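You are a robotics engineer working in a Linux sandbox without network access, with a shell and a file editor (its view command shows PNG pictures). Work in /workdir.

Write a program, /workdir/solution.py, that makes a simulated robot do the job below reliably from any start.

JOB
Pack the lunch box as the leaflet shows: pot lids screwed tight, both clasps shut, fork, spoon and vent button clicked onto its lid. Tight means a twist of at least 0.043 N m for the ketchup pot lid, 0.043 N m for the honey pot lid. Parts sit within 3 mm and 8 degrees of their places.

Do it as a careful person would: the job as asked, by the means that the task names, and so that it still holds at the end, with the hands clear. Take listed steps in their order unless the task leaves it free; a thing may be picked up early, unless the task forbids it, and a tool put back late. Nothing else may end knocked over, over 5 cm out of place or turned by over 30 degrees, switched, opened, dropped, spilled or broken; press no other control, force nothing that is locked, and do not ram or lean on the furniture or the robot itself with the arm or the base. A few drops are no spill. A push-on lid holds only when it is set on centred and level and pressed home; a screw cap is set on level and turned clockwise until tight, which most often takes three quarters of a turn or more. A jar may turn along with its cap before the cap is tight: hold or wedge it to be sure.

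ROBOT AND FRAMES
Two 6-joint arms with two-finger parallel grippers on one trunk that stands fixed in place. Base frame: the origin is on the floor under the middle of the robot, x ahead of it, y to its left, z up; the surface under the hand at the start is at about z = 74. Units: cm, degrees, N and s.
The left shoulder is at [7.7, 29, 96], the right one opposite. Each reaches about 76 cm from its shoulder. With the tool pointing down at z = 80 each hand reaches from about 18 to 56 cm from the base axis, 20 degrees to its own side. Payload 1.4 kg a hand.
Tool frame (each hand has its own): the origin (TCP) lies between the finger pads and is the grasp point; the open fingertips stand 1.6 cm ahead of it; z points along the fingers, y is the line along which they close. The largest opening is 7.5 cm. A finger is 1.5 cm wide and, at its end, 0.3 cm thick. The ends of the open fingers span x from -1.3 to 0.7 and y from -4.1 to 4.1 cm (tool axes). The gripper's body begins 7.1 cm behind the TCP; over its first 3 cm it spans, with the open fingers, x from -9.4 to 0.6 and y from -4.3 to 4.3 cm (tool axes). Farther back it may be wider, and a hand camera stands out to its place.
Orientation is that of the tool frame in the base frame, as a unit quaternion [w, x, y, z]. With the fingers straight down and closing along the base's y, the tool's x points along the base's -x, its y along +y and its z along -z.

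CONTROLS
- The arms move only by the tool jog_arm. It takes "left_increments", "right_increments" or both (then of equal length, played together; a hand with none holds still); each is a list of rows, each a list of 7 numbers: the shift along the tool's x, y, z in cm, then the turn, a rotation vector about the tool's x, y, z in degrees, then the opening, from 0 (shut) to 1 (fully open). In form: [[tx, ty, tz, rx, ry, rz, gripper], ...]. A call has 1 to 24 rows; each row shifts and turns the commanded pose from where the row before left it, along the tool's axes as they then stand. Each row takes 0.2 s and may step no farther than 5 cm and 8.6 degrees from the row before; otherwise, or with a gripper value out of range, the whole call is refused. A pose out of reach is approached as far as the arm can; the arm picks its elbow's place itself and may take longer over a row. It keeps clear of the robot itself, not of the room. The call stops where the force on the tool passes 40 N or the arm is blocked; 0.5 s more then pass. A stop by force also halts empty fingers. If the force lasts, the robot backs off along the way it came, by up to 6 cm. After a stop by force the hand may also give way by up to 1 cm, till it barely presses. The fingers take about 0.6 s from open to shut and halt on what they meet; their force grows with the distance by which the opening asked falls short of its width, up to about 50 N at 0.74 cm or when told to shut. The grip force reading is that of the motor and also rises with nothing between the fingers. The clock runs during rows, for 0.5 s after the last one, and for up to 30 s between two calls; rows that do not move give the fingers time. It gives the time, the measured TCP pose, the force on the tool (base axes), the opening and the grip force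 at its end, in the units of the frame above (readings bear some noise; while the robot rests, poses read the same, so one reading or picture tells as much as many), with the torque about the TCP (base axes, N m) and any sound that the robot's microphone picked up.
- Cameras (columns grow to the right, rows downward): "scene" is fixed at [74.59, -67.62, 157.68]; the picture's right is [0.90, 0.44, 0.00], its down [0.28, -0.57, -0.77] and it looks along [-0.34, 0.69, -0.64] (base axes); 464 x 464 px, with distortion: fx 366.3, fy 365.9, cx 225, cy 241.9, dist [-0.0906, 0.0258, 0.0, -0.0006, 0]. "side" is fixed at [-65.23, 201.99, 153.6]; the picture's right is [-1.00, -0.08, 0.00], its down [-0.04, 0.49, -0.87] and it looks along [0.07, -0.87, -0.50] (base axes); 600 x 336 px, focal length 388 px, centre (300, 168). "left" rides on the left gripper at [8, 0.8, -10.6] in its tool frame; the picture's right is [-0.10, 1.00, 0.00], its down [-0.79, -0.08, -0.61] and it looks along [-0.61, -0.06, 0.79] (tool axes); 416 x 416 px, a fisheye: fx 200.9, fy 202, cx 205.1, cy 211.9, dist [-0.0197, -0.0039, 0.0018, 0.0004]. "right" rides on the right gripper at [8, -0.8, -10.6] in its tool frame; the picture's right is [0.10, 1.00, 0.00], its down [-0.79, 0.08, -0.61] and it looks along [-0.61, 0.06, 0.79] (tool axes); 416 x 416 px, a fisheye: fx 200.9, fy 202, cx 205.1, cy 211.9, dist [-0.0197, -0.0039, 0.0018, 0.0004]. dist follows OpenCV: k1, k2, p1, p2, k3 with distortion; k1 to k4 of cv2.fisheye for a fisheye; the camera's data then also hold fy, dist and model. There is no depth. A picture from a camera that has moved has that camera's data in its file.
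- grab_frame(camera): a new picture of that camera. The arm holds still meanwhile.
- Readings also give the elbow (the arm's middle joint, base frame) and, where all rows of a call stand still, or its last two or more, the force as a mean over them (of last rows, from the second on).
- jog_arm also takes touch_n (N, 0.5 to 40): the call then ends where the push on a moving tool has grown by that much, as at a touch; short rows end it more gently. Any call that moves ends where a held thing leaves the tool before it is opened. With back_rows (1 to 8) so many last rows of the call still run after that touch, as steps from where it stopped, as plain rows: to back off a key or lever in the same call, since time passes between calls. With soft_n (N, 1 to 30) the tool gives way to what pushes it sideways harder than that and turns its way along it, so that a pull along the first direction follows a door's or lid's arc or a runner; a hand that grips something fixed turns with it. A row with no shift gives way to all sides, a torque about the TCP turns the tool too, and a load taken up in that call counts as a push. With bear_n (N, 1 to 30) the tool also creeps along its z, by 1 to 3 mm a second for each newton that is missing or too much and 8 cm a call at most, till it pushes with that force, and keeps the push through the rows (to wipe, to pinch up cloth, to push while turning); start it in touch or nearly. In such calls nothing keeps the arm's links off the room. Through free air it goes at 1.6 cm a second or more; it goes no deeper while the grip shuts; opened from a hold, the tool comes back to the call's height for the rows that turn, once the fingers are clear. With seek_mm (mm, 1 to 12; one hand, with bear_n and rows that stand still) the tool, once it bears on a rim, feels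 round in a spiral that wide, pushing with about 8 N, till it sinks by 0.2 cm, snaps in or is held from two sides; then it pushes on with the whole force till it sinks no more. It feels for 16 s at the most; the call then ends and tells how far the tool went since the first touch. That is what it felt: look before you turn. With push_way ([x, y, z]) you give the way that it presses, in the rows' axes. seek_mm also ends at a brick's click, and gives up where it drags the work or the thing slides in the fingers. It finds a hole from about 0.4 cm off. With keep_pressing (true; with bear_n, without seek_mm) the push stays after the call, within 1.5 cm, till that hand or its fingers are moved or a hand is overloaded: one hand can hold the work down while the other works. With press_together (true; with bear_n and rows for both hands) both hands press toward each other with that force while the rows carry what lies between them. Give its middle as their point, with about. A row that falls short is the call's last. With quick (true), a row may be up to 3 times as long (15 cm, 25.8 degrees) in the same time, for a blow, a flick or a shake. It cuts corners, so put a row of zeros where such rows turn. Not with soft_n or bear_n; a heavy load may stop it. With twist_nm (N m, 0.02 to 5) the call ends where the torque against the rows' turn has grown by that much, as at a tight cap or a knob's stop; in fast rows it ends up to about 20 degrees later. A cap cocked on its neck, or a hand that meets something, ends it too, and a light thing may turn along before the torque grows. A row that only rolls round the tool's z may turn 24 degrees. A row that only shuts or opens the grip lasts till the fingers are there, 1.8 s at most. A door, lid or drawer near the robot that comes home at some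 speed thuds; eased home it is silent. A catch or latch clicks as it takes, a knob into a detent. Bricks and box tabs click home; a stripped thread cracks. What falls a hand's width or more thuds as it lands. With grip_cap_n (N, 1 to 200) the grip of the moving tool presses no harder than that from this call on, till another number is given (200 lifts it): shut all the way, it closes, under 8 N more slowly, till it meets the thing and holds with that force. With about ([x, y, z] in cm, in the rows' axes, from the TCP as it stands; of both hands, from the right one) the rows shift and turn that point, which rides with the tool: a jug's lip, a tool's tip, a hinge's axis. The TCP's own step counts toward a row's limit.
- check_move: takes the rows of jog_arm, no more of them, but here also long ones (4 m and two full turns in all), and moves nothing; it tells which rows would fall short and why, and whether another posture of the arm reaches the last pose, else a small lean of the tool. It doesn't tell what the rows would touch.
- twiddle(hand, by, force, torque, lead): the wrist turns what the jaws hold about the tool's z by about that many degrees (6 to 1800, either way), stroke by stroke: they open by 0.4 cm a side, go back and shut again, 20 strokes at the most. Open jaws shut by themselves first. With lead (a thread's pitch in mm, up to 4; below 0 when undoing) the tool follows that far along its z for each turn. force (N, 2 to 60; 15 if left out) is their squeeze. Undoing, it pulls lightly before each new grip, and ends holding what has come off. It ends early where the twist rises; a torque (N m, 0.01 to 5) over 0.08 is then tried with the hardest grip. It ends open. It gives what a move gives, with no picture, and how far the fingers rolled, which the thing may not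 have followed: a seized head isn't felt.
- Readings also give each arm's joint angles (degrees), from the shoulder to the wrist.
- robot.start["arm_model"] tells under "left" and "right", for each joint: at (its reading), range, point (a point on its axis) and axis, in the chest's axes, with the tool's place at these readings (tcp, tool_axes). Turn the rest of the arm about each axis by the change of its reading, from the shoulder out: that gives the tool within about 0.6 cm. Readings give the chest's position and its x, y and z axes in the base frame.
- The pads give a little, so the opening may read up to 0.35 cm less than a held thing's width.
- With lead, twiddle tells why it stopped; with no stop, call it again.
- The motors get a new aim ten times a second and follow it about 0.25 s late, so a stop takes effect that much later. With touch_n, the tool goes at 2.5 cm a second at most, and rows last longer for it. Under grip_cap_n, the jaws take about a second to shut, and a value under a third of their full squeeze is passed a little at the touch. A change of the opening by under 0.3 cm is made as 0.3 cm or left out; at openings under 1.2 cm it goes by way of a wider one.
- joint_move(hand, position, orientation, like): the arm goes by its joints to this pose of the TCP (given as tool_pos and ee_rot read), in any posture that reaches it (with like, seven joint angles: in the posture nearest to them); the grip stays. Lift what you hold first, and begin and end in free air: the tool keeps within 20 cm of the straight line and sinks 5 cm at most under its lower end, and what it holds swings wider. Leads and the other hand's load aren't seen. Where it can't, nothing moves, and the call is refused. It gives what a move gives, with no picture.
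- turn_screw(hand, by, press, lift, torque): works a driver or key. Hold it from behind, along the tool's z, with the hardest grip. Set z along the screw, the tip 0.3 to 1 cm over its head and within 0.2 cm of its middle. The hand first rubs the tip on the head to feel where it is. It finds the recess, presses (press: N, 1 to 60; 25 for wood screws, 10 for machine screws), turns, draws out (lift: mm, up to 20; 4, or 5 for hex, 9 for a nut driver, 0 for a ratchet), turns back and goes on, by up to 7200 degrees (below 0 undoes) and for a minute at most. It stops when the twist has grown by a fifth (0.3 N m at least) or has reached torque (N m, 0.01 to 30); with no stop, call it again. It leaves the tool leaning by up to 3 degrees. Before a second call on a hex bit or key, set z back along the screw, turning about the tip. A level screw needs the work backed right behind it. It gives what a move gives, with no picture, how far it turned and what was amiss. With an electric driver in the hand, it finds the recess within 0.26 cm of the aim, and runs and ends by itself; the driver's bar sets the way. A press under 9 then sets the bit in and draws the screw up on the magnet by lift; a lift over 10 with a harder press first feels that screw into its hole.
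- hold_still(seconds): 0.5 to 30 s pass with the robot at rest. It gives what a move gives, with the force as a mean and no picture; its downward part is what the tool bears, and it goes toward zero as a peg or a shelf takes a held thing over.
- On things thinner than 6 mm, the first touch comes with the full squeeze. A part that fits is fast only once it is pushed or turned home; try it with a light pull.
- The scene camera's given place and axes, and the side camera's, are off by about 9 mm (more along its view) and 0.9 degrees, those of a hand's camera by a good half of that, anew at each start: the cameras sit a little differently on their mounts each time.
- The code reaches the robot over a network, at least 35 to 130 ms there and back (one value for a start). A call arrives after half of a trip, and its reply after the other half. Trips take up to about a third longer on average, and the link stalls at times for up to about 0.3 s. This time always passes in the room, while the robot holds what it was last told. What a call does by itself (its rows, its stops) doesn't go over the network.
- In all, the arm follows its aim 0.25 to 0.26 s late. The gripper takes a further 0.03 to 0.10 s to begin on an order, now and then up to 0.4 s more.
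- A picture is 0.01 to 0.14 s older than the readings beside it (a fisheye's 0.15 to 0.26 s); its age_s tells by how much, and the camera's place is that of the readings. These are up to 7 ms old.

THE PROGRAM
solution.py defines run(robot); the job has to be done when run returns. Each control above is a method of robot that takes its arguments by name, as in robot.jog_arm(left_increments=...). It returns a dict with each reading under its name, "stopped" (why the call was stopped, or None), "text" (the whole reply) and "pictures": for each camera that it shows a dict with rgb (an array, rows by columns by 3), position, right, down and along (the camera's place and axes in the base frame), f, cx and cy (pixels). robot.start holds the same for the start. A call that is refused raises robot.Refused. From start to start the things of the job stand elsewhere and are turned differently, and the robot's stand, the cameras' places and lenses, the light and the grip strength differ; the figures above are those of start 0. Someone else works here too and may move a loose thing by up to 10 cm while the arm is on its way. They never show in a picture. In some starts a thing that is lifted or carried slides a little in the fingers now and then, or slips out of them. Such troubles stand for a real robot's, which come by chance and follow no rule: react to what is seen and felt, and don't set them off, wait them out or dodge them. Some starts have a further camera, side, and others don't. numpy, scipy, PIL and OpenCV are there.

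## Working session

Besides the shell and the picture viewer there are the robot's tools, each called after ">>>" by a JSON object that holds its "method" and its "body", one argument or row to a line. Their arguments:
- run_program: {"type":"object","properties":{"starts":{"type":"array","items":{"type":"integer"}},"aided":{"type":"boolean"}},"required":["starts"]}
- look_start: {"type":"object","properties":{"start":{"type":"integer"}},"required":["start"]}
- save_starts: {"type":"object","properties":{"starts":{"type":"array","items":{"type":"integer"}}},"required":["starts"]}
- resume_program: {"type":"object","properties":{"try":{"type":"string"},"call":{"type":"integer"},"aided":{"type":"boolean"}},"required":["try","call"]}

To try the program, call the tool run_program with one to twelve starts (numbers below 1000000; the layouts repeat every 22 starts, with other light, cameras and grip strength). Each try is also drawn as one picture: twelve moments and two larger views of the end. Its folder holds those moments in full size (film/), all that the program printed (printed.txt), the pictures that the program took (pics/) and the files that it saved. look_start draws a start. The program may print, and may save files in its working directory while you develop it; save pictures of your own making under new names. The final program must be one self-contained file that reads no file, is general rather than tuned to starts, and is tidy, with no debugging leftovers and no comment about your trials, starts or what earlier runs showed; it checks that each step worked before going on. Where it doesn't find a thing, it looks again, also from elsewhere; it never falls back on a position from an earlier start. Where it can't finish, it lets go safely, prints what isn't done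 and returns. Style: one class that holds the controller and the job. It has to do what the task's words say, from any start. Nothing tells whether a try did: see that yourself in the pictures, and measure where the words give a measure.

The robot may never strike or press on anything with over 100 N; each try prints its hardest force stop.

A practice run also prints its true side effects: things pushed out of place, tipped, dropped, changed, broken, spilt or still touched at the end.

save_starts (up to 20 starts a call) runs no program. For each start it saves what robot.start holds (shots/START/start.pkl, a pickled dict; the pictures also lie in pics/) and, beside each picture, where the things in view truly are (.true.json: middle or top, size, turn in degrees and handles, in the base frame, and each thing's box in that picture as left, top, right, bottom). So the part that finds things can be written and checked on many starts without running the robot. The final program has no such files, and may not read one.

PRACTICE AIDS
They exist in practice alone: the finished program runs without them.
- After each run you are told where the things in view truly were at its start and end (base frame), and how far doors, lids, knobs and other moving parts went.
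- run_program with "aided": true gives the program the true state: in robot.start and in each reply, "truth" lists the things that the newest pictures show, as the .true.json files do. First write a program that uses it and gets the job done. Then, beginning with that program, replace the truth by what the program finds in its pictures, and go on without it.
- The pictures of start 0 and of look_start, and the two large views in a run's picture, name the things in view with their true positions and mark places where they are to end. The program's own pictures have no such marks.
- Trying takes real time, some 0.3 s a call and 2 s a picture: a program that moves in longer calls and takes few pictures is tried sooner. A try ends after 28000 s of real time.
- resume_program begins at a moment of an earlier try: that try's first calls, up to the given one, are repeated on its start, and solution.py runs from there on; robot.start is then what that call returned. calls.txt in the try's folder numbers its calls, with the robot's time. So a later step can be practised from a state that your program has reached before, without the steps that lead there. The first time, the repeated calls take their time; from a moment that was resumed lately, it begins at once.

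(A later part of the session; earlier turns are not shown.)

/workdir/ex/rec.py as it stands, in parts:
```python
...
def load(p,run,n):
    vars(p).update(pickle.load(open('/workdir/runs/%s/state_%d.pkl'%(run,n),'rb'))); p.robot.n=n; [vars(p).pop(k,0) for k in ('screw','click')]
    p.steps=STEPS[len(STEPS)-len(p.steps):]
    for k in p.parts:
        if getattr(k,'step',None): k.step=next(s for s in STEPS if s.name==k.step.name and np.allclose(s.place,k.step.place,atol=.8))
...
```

```bash
cd /workdir && cat src/b_vision.py
```

```text
# ---------------------------------------------------------------- solids


def solid(points, colour=None, alike=None):
    """A convex solid: its planes, and its edges with the faces at their sides.

    Solids that are `alike` in colour do not show against each other.
    """
    points = np.asarray(points, float)
    hull = ConvexHull(points)
    faces = np.repeat(np.arange(len(hull.simplices)), 3)
    others = hull.neighbors.ravel()
    ends = np.stack([np.roll(hull.simplices, k, 1).ravel() for k in (1, 2)], 1)
    bent = np.sum(hull.equations[faces, :3] * hull.equations[others, :3], 1) < 1 - 1e-7
    keep = bent & (faces < others)
    middle = (points.min(0) + points.max(0)) / 2
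    return Record(points=points[hull.vertices], ends=points[ends[keep]], colour=colour, alike=alike or colour,
                  sides=hull.equations[np.stack([faces[keep], others[keep]], 1)],
                  planes=np.unique(hull.equations.round(4), axis=0),
                  middle=middle, radius=norm(points - middle).max())


def slab(size, at=(0, 0, 0), corner=0.0, edge=0.0):
    """Points of a block about `at`, with rounded upright corners and rounded rims."""
    half, out = np.array(size) / 2, []
    corner = max(corner, edge)
    for a in np.radians([0, 45, 90] if edge else [0]):
        inset, z = edge * (1 - np.cos(a)), half[2] - edge * (1 - np.sin(a))
        for b in np.radians(np.linspace(0, 90, 5 if corner > 0.3 else 3) if corner else [0]):
            p = half[:2] - corner + (corner - inset) * np.array([np.cos(b), np.sin(b)])
            out += [(i * p[0], j * p[1], k * z) for i in (-1, 1) for j in (-1, 1) for k in (-1, 1)]
    return np.array(out) + at


def lathe(profile, at=(0, 0, 0), stretch=1.0, count=32):
    """Points of a round body from (radius, height) pairs; stretch makes it oval along x."""
    a = np.arange(count) * 2 * np.pi / count
    grow = 2 / (1 + np.cos(np.pi / count))
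    return np.concatenate([np.c_[r * grow * stretch * np.cos(a), r * grow * np.sin(a), z + 0 * a]
                           for r, z in profile]) + at


def entry(body, T, origin, directions):
    """How far along each ray the solid at pose T begins; infinite where it is missed."""
    start = T[:3, :3].T @ (origin - T[:3, 3])
    rays = directions @ T[:3, :3]
    out = np.full(len(rays), np.inf)
    to_middle = body.middle - start
    along = rays @ to_middle
    near = (to_middle @ to_middle - along ** 2 < body.radius ** 2) & (along > -body.radius)
    if near.any():
        slope = rays[near] @ body.planes[:, :3].T
        t = -(body.planes[:, :3] @ start + body.planes[:, 3]) / np.where(slope == 0, 1e-12, slope)
        first = np.where(slope < 0, t, -np.inf).max(1)
        last = np.where(slope >= 0, t, np.inf).min(1)
        out[near] = np.where((first < last) & (last > 0), first, np.inf)
    return out


# ---------------------------------------------------------------- pictures

# Hue, its leeway, and the saturations between which a pixel begins to count.
COLOURS = {"teal": (183, 17, 0.16, 0.36), "green": (122, 32, 0.12, 0.28),
           "blue": (217, 14, 0.18, 0.36), "purple": (268, 24, 0.16, 0.32),
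           "pink": (341, 15, 0.2, 0.38), "red": (4, 12, 0.28, 0.5),
           "orange": (21, 9, 0.38, 0.55), "amber": (41, 14, 0.42, 0.62),
           "yellow": (47, 17, 0.26, 0.44), "cream": (50, 13, 0.18, 0.32)}
BLOOM = 0.4
MIX = np.float32([[0.09, 0.5, -0.169], [0.176, -0.419, -0.331], [0.034, -0.081, 0.5]])  # lightness, redness, blueness


def make_view(picture, T, gains):
    """A fisheye picture, taken from camera pose T, with the gains that take out its colour cast."""
    rows, columns = np.indices(picture["rgb"].shape[:2])
    centre = np.array([picture["cx"], picture["cy"]], float)
    return Record(T=T, f=np.array([picture["f"], picture["fy"]], float), centre=centre,
                  dist=np.array(picture["dist"], float), picture=picture, gains=np.float32(gains), tints={}, blockers=[],
                  valid=np.hypot(columns - centre[0], rows - centre[1]) < 1.07 * picture["f"])


def smoothed(view):
    return cv2.GaussianBlur(view.picture["rgb"] * view.gains, (0, 0), 0.7)


def channels(view):
    return cv2.split(smoothed(view))


def stretch(view, angle):
    k, a2 = view.dist, angle ** 2
    return 1 + a2 * (k[0] + a2 * (k[1] + a2 * (k[2] + a2 * k[3])))


def project(view, points):
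    local = (points - view.T[:3, 3]) @ view.T[:3, :3]
    off = np.maximum(norm(local[..., :2]), 1e-9)
    angle = np.arctan2(off, local[..., 2])
    return local[..., :2] * (angle * stretch(view, angle) / off)[..., None] * view.f + view.centre


def sight(view, pixels):
    """Unit directions, in base axes, that the pixels look along."""
    flat = (np.asarray(pixels, float) - view.centre) / view.f
    angle = bent = np.maximum(norm(flat), 1e-9)
    for _ in range(4):
        angle = bent / stretch(view, angle)
    local = np.concatenate([flat * (np.sin(angle) / bent)[..., None], np.cos(angle)[..., None]], -1)
    return local @ view.T[:3, :3].T


def at_height(view, pixels, z):
    way = sight(view, pixels)
    return view.T[:3, 3] + way * ((z - view.T[2, 3]) / np.minimum(way[..., 2], -1e-3))[..., None]


def sample(image, pixels):
    grid = np.ascontiguousarray(pixels, np.float32).reshape(len(pixels), -1, 2)
    out = cv2.remap(image, grid, None, cv2.INTER_LINEAR, borderMode=cv2.BORDER_REPLICATE)
    return out.reshape(pixels.shape[:-1] + image.shape[2:])


def in_picture(view, pixels):
    size = np.array(view.valid.shape[::-1])
    index = np.clip(np.rint(pixels), 0, size - 1).astype(int)
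    return view.valid[index[..., 1], index[..., 0]] & ((pixels > 2) & (pixels < size - 3)).all(-1)


def ramp(x, low, high):
    return np.clip((x - low) / (high - low), 0, 1)


def tint(view, colour):
    """How well each pixel has this colour, from 0 to 1."""
    if colour not in view.tints:
        hue, saturation, value = cv2.split(cv2.cvtColor(smoothed(view) / 255, cv2.COLOR_RGB2HSV))
        if colour == "dark":
            match = (1 - ramp(value, 0.2, 0.5)) * (1 - ramp(saturation * value, 0.08, 0.2))
        elif colour == "white":
            around = cv2.medianBlur(np.uint8(np.clip(value[::4, ::4], 0, 1) * 255), 25) / np.float32(255)
            around = cv2.resize(around, value.shape[::-1])
            match = ramp(value / (around + 0.02), 1.0, 1.3) * (1 - ramp(saturation, 0.22, 0.36))
        else:
            middle, leeway, low, high = COLOURS[colour]
            match = (1 - ramp(np.abs(wrapped(hue - middle)), 0.8 * leeway, 1.5 * leeway)) \
                * ramp(saturation, low, high) * ramp(saturation * value, 0.03, 0.07)
            if colour in ("yellow", "cream"):  # pale tops burn out
                match = np.minimum(match + ramp(value, 0.88, 0.96) * ramp(tint(view, "white"), 0.15, 0.5), 1)
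        view.tints[colour] = np.uint8(match * 255)
    return view.tints[colour] / np.float32(255)


# ---------------------------------------------------------------- maps of the table

MAP_CORNER, MAP_CELL, MAP_SHAPE = np.array([14.0, -66.0]), 0.25, (272, 512)


def cell_places(cells):
    return MAP_CORNER + MAP_CELL * np.asarray(cells, float)


def unhidden(view):
    """1 where a pixel shows the room, 0 where it shows a known thing in the way."""
    pixels = np.indices(np.array(view.valid.shape) // 4)[::-1].reshape(2, -1).T * 4 + 1.5
    rays = sight(view, pixels)
    hit = np.min([entry(body, T, view.T[:3, 3], rays) for body, T in view.blockers], 0) < np.inf
    hit = cv2.dilate(np.uint8(hit.reshape(len(view.valid) // 4, -1)), np.ones((3, 3)))
    return np.float32(view.valid & (cv2.resize(hit, view.valid.shape[::-1]) == 0))


def mapper(views, z):
    """Gives a function that averages one image of each view over the level plane at z."""
    plane = np.dstack([cell_places(np.indices(MAP_SHAPE).transpose(1, 2, 0)), np.full(MAP_SHAPE, z)])
    layers = []
    for view in views:
        pixels, ray = np.float32(project(view, plane)), plane - view.T[:3, 3]
        layers.append((pixels, np.float32(sample(unhidden(view), pixels) * in_picture(view, pixels)
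                                          * (ray[..., 2] / norm(ray) ** 2 * 30) ** 2)))
    total = sum(weight for _, weight in layers) + 0.01
    return lambda image: sum(sample(image(view), pixels) * weight for view, (pixels, weight) in zip(views, layers)) / total


def largest_patch(mask):
    """Middle, heading, length and breadth of the rectangle around a map's largest patch."""
    count, labels, stats, _ = cv2.connectedComponentsWithStats(np.uint8(mask))
    if count < 2:
        return None
    cells = np.argwhere(labels == 1 + np.argmax(stats[1:, cv2.CC_STAT_AREA]))
    middle, size, angle = cv2.minAreaRect(np.float32(cell_places(cells)))
    return np.array(middle), angle + 90 * (size[1] > size[0]), max(size), min(size)


# ---------------------------------------------------------------- fitting outlines


def outline(view, bodies, T, spacing=2.5, margin=2.0):
    """Points on the bodies' outline that nothing hides, with their pixels and outward normals.

    A body without a colour gives no outline and only hides the others.
    """
    eye = view.T[:3, 3]
    local_eye = T[:3, :3].T @ (eye - T[:3, 3])
    points, outward, owner = [], [], []
    for index, body in enumerate(bodies):
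        facing = body.sides[..., :3] @ local_eye + body.sides[..., 3] > 0
        shown = facing[:, 0] != facing[:, 1]
        if not body.colour or not shown.any():
            continue
        ends = body.ends[shown]
        a, b = unit(ends[:, 0] - local_eye), unit(ends[:, 1] - local_eye)
        normal = unit(np.cross(a, b))
        normal *= np.sign(np.sum(normal * body.sides[shown, :, :3].sum(1), 1))[:, None]
        length = np.r_[0, np.cumsum(norm(a - b))] * view.f[0]
        steps = np.arange(spacing / 2, length[-1], spacing)
        edge = np.searchsorted(length, steps) - 1
        part = (steps - length[edge]) / (length[edge + 1] - length[edge])
        points.append(ends[edge, 0] + part[:, None] * (ends[edge, 1] - ends[edge, 0]))
        outward.append(normal[edge])
        owner.append(np.full(len(edge), index))
    if not points:
        return None
    points, owner = carry(T, np.concatenate(points)), np.concatenate(owner)
    outward = np.concatenate(outward) @ T[:3, :3].T
    pixels, distance = project(view, points), norm(points - eye)
    along = project(view, points + 0.01 * np.cross(outward, unit(points - eye))) - pixels
    normals = unit(along[:, ::-1] * (1, -1))
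    normals *= np.sign(np.sum(normals * (project(view, points + 0.01 * outward) - pixels), 1))[:, None]
    keep = in_picture(view, pixels + 3 * normals) & in_picture(view, pixels - 3 * normals)
    if keep.sum() < 3:
        return None
    points, pixels, normals, distance, owner = (v[keep] for v in (points, pixels, normals, distance, owner))
    outer, inner = sight(view, pixels + margin * normals), sight(view, pixels - margin * normals)
    colours = np.array([body.colour or "" for body in bodies])[owner]
    alike = np.array([body.alike or "" for body in bodies])[owner]
    keep = np.ones(len(points), bool)
    for index, body in enumerate(bodies if len(bodies) > 1 else ()):
        reach = entry(body, T, eye, outer)
        hides = (reach < distance - 0.6) | ((alike == body.alike) & (reach < np.inf))
        keep &= ~(hides & (owner != index))
    for body, place in view.blockers:
        reach = entry(body, place, eye, np.r_[outer, inner]).reshape(2, -1)
        keep &= (reach.min(0) > distance - 0.1) & ((alike != body.alike) | (reach[0] == np.inf))
    if keep.sum() < 3:
        return None
    return Record(points=points[keep], pixels=pixels[keep], normals=normals[keep], colours=colours[keep])


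def find_edges(view, line, reach):
    """Where, along each normal, the picture shows the outline, and how clearly."""
    fine = reach <= 3
    step = 0.5 if fine else 1.0
    offsets = np.arange(-reach - 3, reach + 3.01, step)
    grid = line.pixels[:, None] + offsets[:, None] * line.normals[:, None]
    match = np.zeros(grid.shape[:2], np.float32)
    for colour in set(line.colours):
        match[line.colours == colour] = sample(tint(view, colour), grid[line.colours == colour])
    pad = int(3 / step)
    total = np.cumsum(np.pad(match, ((0, 0), (1, 0))), 1)
    index = np.arange(pad, len(offsets) - pad)
    drop = (total[:, index] - total[:, index - pad] - total[:, index + pad + 1] + total[:, index + 1]) / pad
    mix = sample(view.picture["rgb"], grid) * view.gains @ MIX
    change = mix[:, index - 1] + mix[:, index - 2] - mix[:, index + 1] - mix[:, index + 2]
    score = norm(change)
    score[line.colours == "dark"] = -2 * change[line.colours == "dark", :, 0]
    white = line.colours == "white"  # lighter or darker than what is around it, as the light falls
    score[white] = np.hypot(120 * change[white, :, 0] / (mix[white][:, index, 0] + 8), norm(change[white, :, 1:]))
    drop[white] = np.maximum(drop[white], 0.3 if fine else score[white] / 80)
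    score = np.maximum(score if fine else drop, 0) * in_picture(view, grid[:, index])
    best = np.argmax(score * (1 - 0.4 * (offsets[index] / reach) ** 2), 1).clip(1, len(index) - 2)
    rows = np.arange(len(best))
    for _ in range(2):
        best = (best + np.argmax([score[rows, best + k] for k in (-1, 0, 1)], 0) - 1).clip(1, len(index) - 2)
    before, peak, after = (score[rows, best + k] for k in (-1, 0, 1))
    shift = np.clip(0.5 * (before - after) / np.minimum(before - 2 * peak + after, -1e-6), -1, 1)
    weight = ramp(peak, 4, 16) * ramp(drop[rows, best], -0.05, 0.3) if fine else ramp(peak, 0.1, 0.6)
    return offsets[index][best] + shift * step, weight * (peak >= np.maximum(before, after))


def slopes(view, line, T):
    """How far the outline moves outward, in pixels, with each way of nudging pose T."""
    by_shift = np.stack([np.sum((project(view, line.points + 0.01 * axis) - line.pixels) * line.normals, 1)
                         for axis in (X, Y, Z)], 1) / 0.01
    return np.c_[by_shift, np.radians(np.cross(line.points - T[:3, 3], by_shift))]


def fit(sights, T, spread, reaches=(10, 6, 3, 2, 2), prior=None, bloom=0.01):
    """Moves bodies from pose T until their outline lies on the pictures' edges.

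    sights are pairs of a view and the bodies; spread is how far the pose may be from the prior
    (six numbers, or a covariance), and bloom how many pixels too large or small the whole may look.
    The result tells the pose and how much of the outline was met.
    """
    prior = T if prior is None else prior
    belief = np.linalg.inv(spread) if np.ndim(spread) == 2 else np.diag(1 / np.square(spread))
    out = Record(T=T, cov=np.linalg.inv(belief), support=0.0, count=0, miss=np.inf)
    belief = block_diag(belief, 1 / bloom ** 2)
    for reach in reaches:
        lines = [(view, outline(view, bodies, out.T, 2.5 if reach <= 3 else 4.0)) for view, bodies in sights]
        terms = [(slopes(view, line, out.T), *find_edges(view, line, reach)) for view, line in lines if line]
        if not terms:
            return out
        slope, error, weight = map(np.concatenate, zip(*terms))
        slope, step, off = np.c_[slope, np.ones(len(slope))], np.zeros(7), np.r_[gap(out.T, prior), 0]
        noise = 0.7 if reach <= 3 else 0.4 * reach
        for width in (1.0 * reach, 0.5 * reach, 0.3 * reach, 0.25 * reach):
            trust = weight / (1 + ((error - slope @ step) / max(width, 0.8)) ** 2) ** 2 / noise ** 2
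            normal = slope.T @ (slope * trust[:, None]) + belief
            step = np.linalg.solve(normal, slope.T @ (trust * error) - belief @ off)
        left = np.abs(error - slope @ step)
        met = weight * (left < 1.2)
        out = Record(T=nudged(out.T, step[:6]), cov=np.linalg.inv(normal)[:6, :6], support=met.mean(),
                     count=met.sum(), miss=np.sqrt(met @ left ** 2 / max(met.sum(), 1e-6)))
    return out


def rating(found):
    return found.support * (1.2 - 0.6 * min(found.miss, 1))
```

```bash
cd /workdir && cp -r src src_ctx10_start && cat t_p2.py lg.py && python - <<'E'
import pickle
f=open('runs/038_start5/calls.pkl','rb');n=0;k=0
while True:
    try: name,a,r=pickle.load(f)
    except EOFError: break
    if 'out of reach' in r.get('text',''):
        print(n,name,r['stopped'],r['text'][:700]);k+=1
        if k>1:break
    n+=1
E
ls runs/022_start0 runs/039* | head -30; ls ex
```

```text
from dev2 import *
import dev
def state(s):
    p=packer(pickle.load(open(f'shots/{s}/start.pkl','rb'))); vars(p).update(pickle.load(open(f'v/st{s}.pkl','rb'))); type(p).note=lambda *a,**k:None
    for k in p.parts: k.step=None
    return p
if __name__=='__main__':
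 for s in map(int,sys.argv[1:]):
    p=state(s); t=time.time(); tr=[]; type(p).note=lambda self,*a:tr.append('%.0f/%.0f'%a[-2:]); B=p.workplace(); t1=time.time()-t; o=[]
    for k,sp in p.parking(B):
        o.append('%s %.0f'%(k.name[:5],sp.cost))
        if sp.cost<np.inf: k.T=sp.T
    pl=p.plan(p.box,p.effort('box',B,p.room('box',B,p.things(p.box)))); o.append('box %s%.1f'%(pl.arm.hand[0],pl.cost)); b0=p.box.T; p.box.T=B; o.append('|')
    for st in dev.STEPS:
        k,sp,c=p.choose(st); k.step=st; k.packed=st.place
        if sp or c>3.5: o.append('%s%s%.0f'%(''.join(w[:2 if i==0 else 1] for i,w in enumerate(st.name.split())),'>' if sp else ':',c))
    print(s,'%.0f,%.0f>%.0f,%.0f,%.0f'%(*b0[:2,3],*B[:2,3],heading(B)),' '.join(o),'t%.0f'%t1,' '.join(tr[:4]),len(tr))
"""lg.py RUNNO [all]: one line per start with troubles and ends"""
import sys,glob,re
for d in sorted(glob.glob(f'/workdir/runs/{int(sys.argv[1]):03d}_start*'),key=lambda d:int(d.split('start')[1])):
    try: L=open(d+'/log.txt').read().split('\n')
    except OSError: print(d,'no log'); continue
    sv=[l for l in L if 'SAVED' in l]; print('==',d.split('/')[-1],sv[-1] if sv else '',L[-2] if L[-2].startswith('wall') else 'running '+L[-2][:30])
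    for l in L:
        m=re.match(r'(#\d+) END (.*?) ([\d.]+) \[(.*?)\](.*)',l)
        if m and float(m[3])>=1 or re.search('TROUBLE|EXC|!!|nobox|missing',l) and 'heard: click' not in l: print('  ',l[:210])
419 jog_arm None clock: 657.1
left_tool_pos: [22.48, 23.93, 80.65]
left_ee_rot: [0.133, 0.706, 0.689, -0.091]
left_wrist_force: [0.1, -1.9, 2.1]
left_torque: [0.07, 0.04, 0.04]
left_width: 6.1
left_grasp_force: 0.1
left_joint angles: [18.1, -13.0, 0.0, 158.0, 26.0, 73.7, -72.0]
left_elbow: [2.29, 31.18, 121.7]
left hand out of reach, approached as far as the arm can: row 3 (row 3: the arm would meet the robot's body; short by 0.7 cm and 2.0 degrees)
right_tool_pos: [23.44, -37.99, 99.7]
right_ee_rot: [-0.047, 0.0, 0.999, -0.007]
right_wrist_force: [-2.0, 0.4, -1.5]
right_torque: [-0.07, 0.0, 0.05]
right_width: 4.88
right_grasp_force: 0.1
right_joint angles: [-18.3, -4.2, 0.0, 106.0, 83.1, 92.5, -18.2]
right_
423 jog_arm None clock: 661.1
left_tool_pos: [22.38, 23.96, 76.9]
left_ee_rot: [0.103, 0.711, 0.687, -0.109]
left_wrist_force: [0.5, -0.4, 4.4]
left_torque: [0.06, 0.05, 0.02]
left_width: 6.1
left_grasp_force: 0.1
left_joint angles: [17.9, 1.4, 0.0, 158.4, 15.6, 73.5, -73.4]
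left_elbow: [8.49, 29.22, 122.4]
left hand out of reach, approached as far as the arm can: row 1 (row 1: the arm would meet the robot's body; short by 0.6 cm and 1.0 degrees)
right_tool_pos: [23.45, -38.0, 99.72]
right_ee_rot: [-0.047, 0.0, 0.999, -0.008]
right_wrist_force: [0.5, 1.5, -2.1]
right_torque: [-0.04, -0.04, -0.01]
right_width: 4.88
right_grasp_force: 0.0
right_joint angles: [-18.3, -4.2, 0.0, 105.9, 83.1, 92.5, -18.2]
right_e
runs/039_start5:
calls.pkl
calls.txt
film
film.png
log.txt
pics
printed.txt
probe.pkl
solution.py
all.py
base.py
e1.py
e10.py
e11.py
e12.py
e13.py
e14.py
e2.py
e3.py
e4.py
e5.py
e6.py
e7.py
e8.py
e9.py
probe2.py
rec.pyls: cannot access 'runs/022_start0': No such file or directory
```

```bash
cd /workdir && cat ex/probe2.py | head -40; cat dev2.py | head -40; cat dev.py | head -20; cat replay.py
```

```text
@guarded
def run(p):
    import re
    arm=p.arms[0]; here=forward('left',arm.aim); out=[]; rng=np.random.default_rng(0)
    while len(out)<700:
        y,z,yaw,pitch,roll=rng.uniform(-10,52),rng.uniform(75.5,88),rng.uniform(-130,130),rng.uniform(-21,35),rng.uniform(-13,13)
        ax=tool_axes(yaw,pitch)@rot(roll*X); poses=[pose((x,y,z),ax) for x in np.arange(33,17,-.75)]
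        ok=allowed(inverse('left',np.array(poses)),3)
        if not ok[0]: continue
        n=len(poses) if ok.all() else np.argmin(ok); poses=[here]+poses[:n]; rows=[]
        for a,b in zip(poses,poses[1:]):
            c=inv(a)@b; rows.append([*map(float,c[:3,3]),*map(float,rotvec(c)),0.75])
        r=p.robot._r.check_move(left_increments=rows); t=r['text']
        m=re.search(r'\(row (\d+): ([^;]*);',t)
        out.append((poses[1:],int(m[1])-1 if m else None,m[2] if m else '',t if len(out)<20 else '',list(r)))
    pickle.dump(out,open('probe.pkl','wb'))
from dev import *
NEEDED=[s.name for s in STEPS]
def packer(start,robot=None):
    s=''.join(open(f).read().strip('\n')+'\n\n' for f in sorted(glob.glob('/workdir/src/[d-y]_*.py')))
    import dev
    exec(compile(s,'cls','exec'),vars(dev))
    return dev.LunchPacker(robot or Record(start=start))
def logviews(p,run,s):
    L=pickle.load(open(f'{run}/log.pkl','rb')); st=pickle.load(open(f'shots/{s}/start.pkl','rb')); cmd={h:toolpose(st,h) for h in SIDE}; out=[]
    for e in L:
        if e[0]=='jog':
            for r in e[2]: cmd[e[1]]=cmd[e[1]]@pose(r[:3],r[3:6])
        elif e[0]=='pic' and e[1] in SIDE:
            arm=p.arms[list(SIDE).index(e[1])]; p.read(e[3]); arm.aim=inverse(e[1],cmd[e[1]])
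            if arm.aim is None or np.abs(arm.aim-arm.q).max()>3: arm.aim=arm.q
            p.robot=Record(grab_frame=lambda camera:e[2]); out.append(p.look(arm))
    return out
def unpack(d):
    v=make_view(d['pic'],d['T']); v.tool=d['tool']; v.width=d['width']; v.blockers=[(b,v.tool) for b in gripper(round(v.width,1))]; return v
def zoom(v,P,size,sc=8,items=(),pts=(),gam=.8,n=420):
    """a pinhole picture looking at P, upright, `size` cm wide"""
    e=v.T[:3,3]; f=unit(np.array(P,float)-e); r=unit(np.cross(f,Z)); d=np.cross(f,r); k=size/n
    i,j=np.meshgrid(np.arange(n)-n/2,np.arange(n)-n/2); G=np.array(P)+i[...,None]*k*r+j[...,None]*k*d
    im=cv2.remap(v.picture['rgb'].astype(np.float32),project(v,G).astype(np.float32),None,cv2.INTER_LANCZOS4); im=np.ascontiguousarray((255*(im/255).clip(0,1)**gam).astype(np.uint8)[...,::-1])
    D=norm(np.array(P)-e)
    def px(Q): Q=np.array(Q,float)-e; return np.c_[Q@r,Q@d]/(Q@f)[:,None]*D/k+n/2
    for bodies,T in items:
        l=outline(v,bodies,T,spacing=1.5)
        if l is None: continue
        ee,w=find_edges(v,l,2)
        for p,a,b in zip(px(l.points),ee,w): cv2.circle(im,tuple(np.int32(p*16)),16,(255,255,255) if b>.5 and abs(a)<1 else (0,0,0),-1,cv2.LINE_AA,4)
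    for Q in pts:
        for p in px(Q): cv2.circle(im,tuple(np.int32(p*16)),20,(0,255,255),-1,cv2.LINE_AA,4)
    return im
def loadcalls(run):
    f=open(f'{run}/calls.pkl','rb'); out=[]
    while True:
        try: out.append(pickle.load(f))
        except EOFError: return out
def runpic(run,n,cam):
import os
os.environ["OMP_NUM_THREADS"]=os.environ["OPENBLAS_NUM_THREADS"]="1"
import glob,pickle,json,sys,os,time
for f in sorted(glob.glob('/workdir/src/[a-c]_*.py')): exec(compile(open(f).read(),f,'exec'))
np.set_printoptions(precision=2,suppress=True,linewidth=200)
def campose(p):
    u,_,v=np.linalg.svd(np.array([p['right'],p['down'],p['along']],float).T); return pose(p['position'],u@v)
def toolpose(r,h):
    q=r[h+'_ee_rot']; return pose(r[h+'_tool_pos'],Rotation.from_quat([*q[1:],q[0]]).as_matrix())
def runpics(run):
    L=pickle.load(open(f'{run}/log.pkl','rb'))
    return [(e[1],e[2]['pictures'][e[1]],e[3]) for e in L if e[0]=='pic']
def draw(view,items,sc=3,crop=None,pts=(),flip=True):
    im=cv2.resize(view.picture['rgb'][...,::-1].astype(np.uint8),None,fx=sc,fy=sc,interpolation=cv2.INTER_CUBIC)
    for bodies,T in items:
        l=outline(view,bodies,T,spacing=2.)
        if l is None: continue
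        e,w=find_edges(view,l,2)
        for p,ee,ww in zip(l.pixels,e,w):
            cv2.circle(im,tuple(np.int32(((p+.5)*sc-.5)*16)),12 if sc<4 else 20,(255,255,255) if ww>.5 and abs(ee)<1 else (255,0,255),-1,cv2.LINE_AA,4)
"""a packer whose robot plays back a logged run"""
from dev2 import *
import dev
class Play:
    Refused=RuntimeError
    def __init__(s,run,n=0):
        s.run=run; s.C=loadcalls(run); s.start=s.C[0][2]; s.n=n; s.truth=None
        fs=[f for f in sorted(glob.glob(run+'/pics/*.png'),key=lambda f:int(os.path.basename(f).split('_')[0])) if not os.path.basename(f).startswith('000_')]
        s.pics=dict(zip([i for i,c in enumerate(s.C) if c[0]=='grab_frame'],fs))
    def jog_arm(s,**k):
        # all moves up to the next picture count as this one
        while s.C[s.n+1][0]!='grab_frame': s.n+=1
        return s.C[s.n][2] if s.C[s.n][0]!='grab_frame' else s.C[s.n-1][2]
    def grab_frame(s,camera):
        s.jog_arm(); s.n+=1; n,cam=os.path.basename(s.pics[s.n])[:-4].split('_'); assert cam==camera
        return {'pictures':{cam:runpic(s.run,int(n),cam)}}
def player(run,n=0):
    r=Play(run,n); p=packer(None,r); type(p).note=lambda self,*a,**k:print(*a) if VERB else None
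    def glide(arm,*a,**k): pass
    def look(arm,old=p.look):
        while r.C[r.n+1][0]!='grab_frame':
            r.n+=1
            if 'left_tool_pos' in r.C[r.n][2]: p.read(r.C[r.n][2])
        return old(arm)
    p.glide=glide; p.send=lambda *a,**k:False; p.look=look
    return p
VERB=False
```

```bash
cd /workdir && python - <<'E'
import pickle
o=pickle.load(open('runs/039_start5/probe.pkl','rb'))
for e in o[:8]: print(repr(e[3]),e[4])
E
```

```text
"left hand would fall short: row 11, 12, 13, 14, 15, 16, 17, 18, 19, 20, 21, 22 (row 11: the arm would meet the robot's body; short by 1.0 cm and 0.0 degrees; no clear posture reaches the last pose from here)" ['stopped', 'text', 'left hand would fall short', 'truth', 'pictures']
'every row is in reach' ['stopped', 'text', 'every row is in reach', 'truth', 'pictures']
"left hand would fall short: row 15, 16, 17, 18, 19, 20, 21, 22 (row 15: the arm would meet the robot's body; short by 0.9 cm and 0.0 degrees; no clear posture reaches the last pose from here; it does with the tool turned by [-20.0, -22.0, 5.0] degrees about the base axes)" ['stopped', 'text', 'left hand would fall short', 'truth', 'pictures']
"left hand would fall short: row 22 (row 22: the arm would meet the robot's body; short by 0.7 cm and 0.0 degrees; no clear posture reaches the last pose from here; it does with the tool turned by [25.0, -17.0, -2.0] degrees about the base axes)" ['stopped', 'text', 'left hand would fall short', 'truth', 'pictures']
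"left hand would fall short: row 10, 11, 12, 13, 14, 15, 16, 17, 18 (row 10: the arm would meet the robot's body; short by 0.7 cm and 0.0 degrees; no clear posture reaches the last pose from here; it does with the tool turned by [0.0, 30.0, 4.0] degrees about the base axes)" ['stopped', 'text', 'left hand would fall short', 'truth', 'pictures']
"left hand would fall short: row 16, 17, 18, 19, 20, 21 (row 16: the arm would meet the robot's body; short by 0.8 cm and 0.0 degrees; no clear posture reaches the last pose from here)" ['stopped', 'text', 'left hand would fall short', 'truth', 'pictures']
"left hand would fall short: row 20, 21, 22 (row 20: the arm would meet the robot's body; short by 0.4 cm and 0.0 degrees; no clear posture reaches the last pose from here)" ['stopped', 'text', 'left hand would fall short', 'truth', 'pictures']
'every row is in reach' ['stopped', 'text', 'every row is in reach', 'truth', 'pictures']
```

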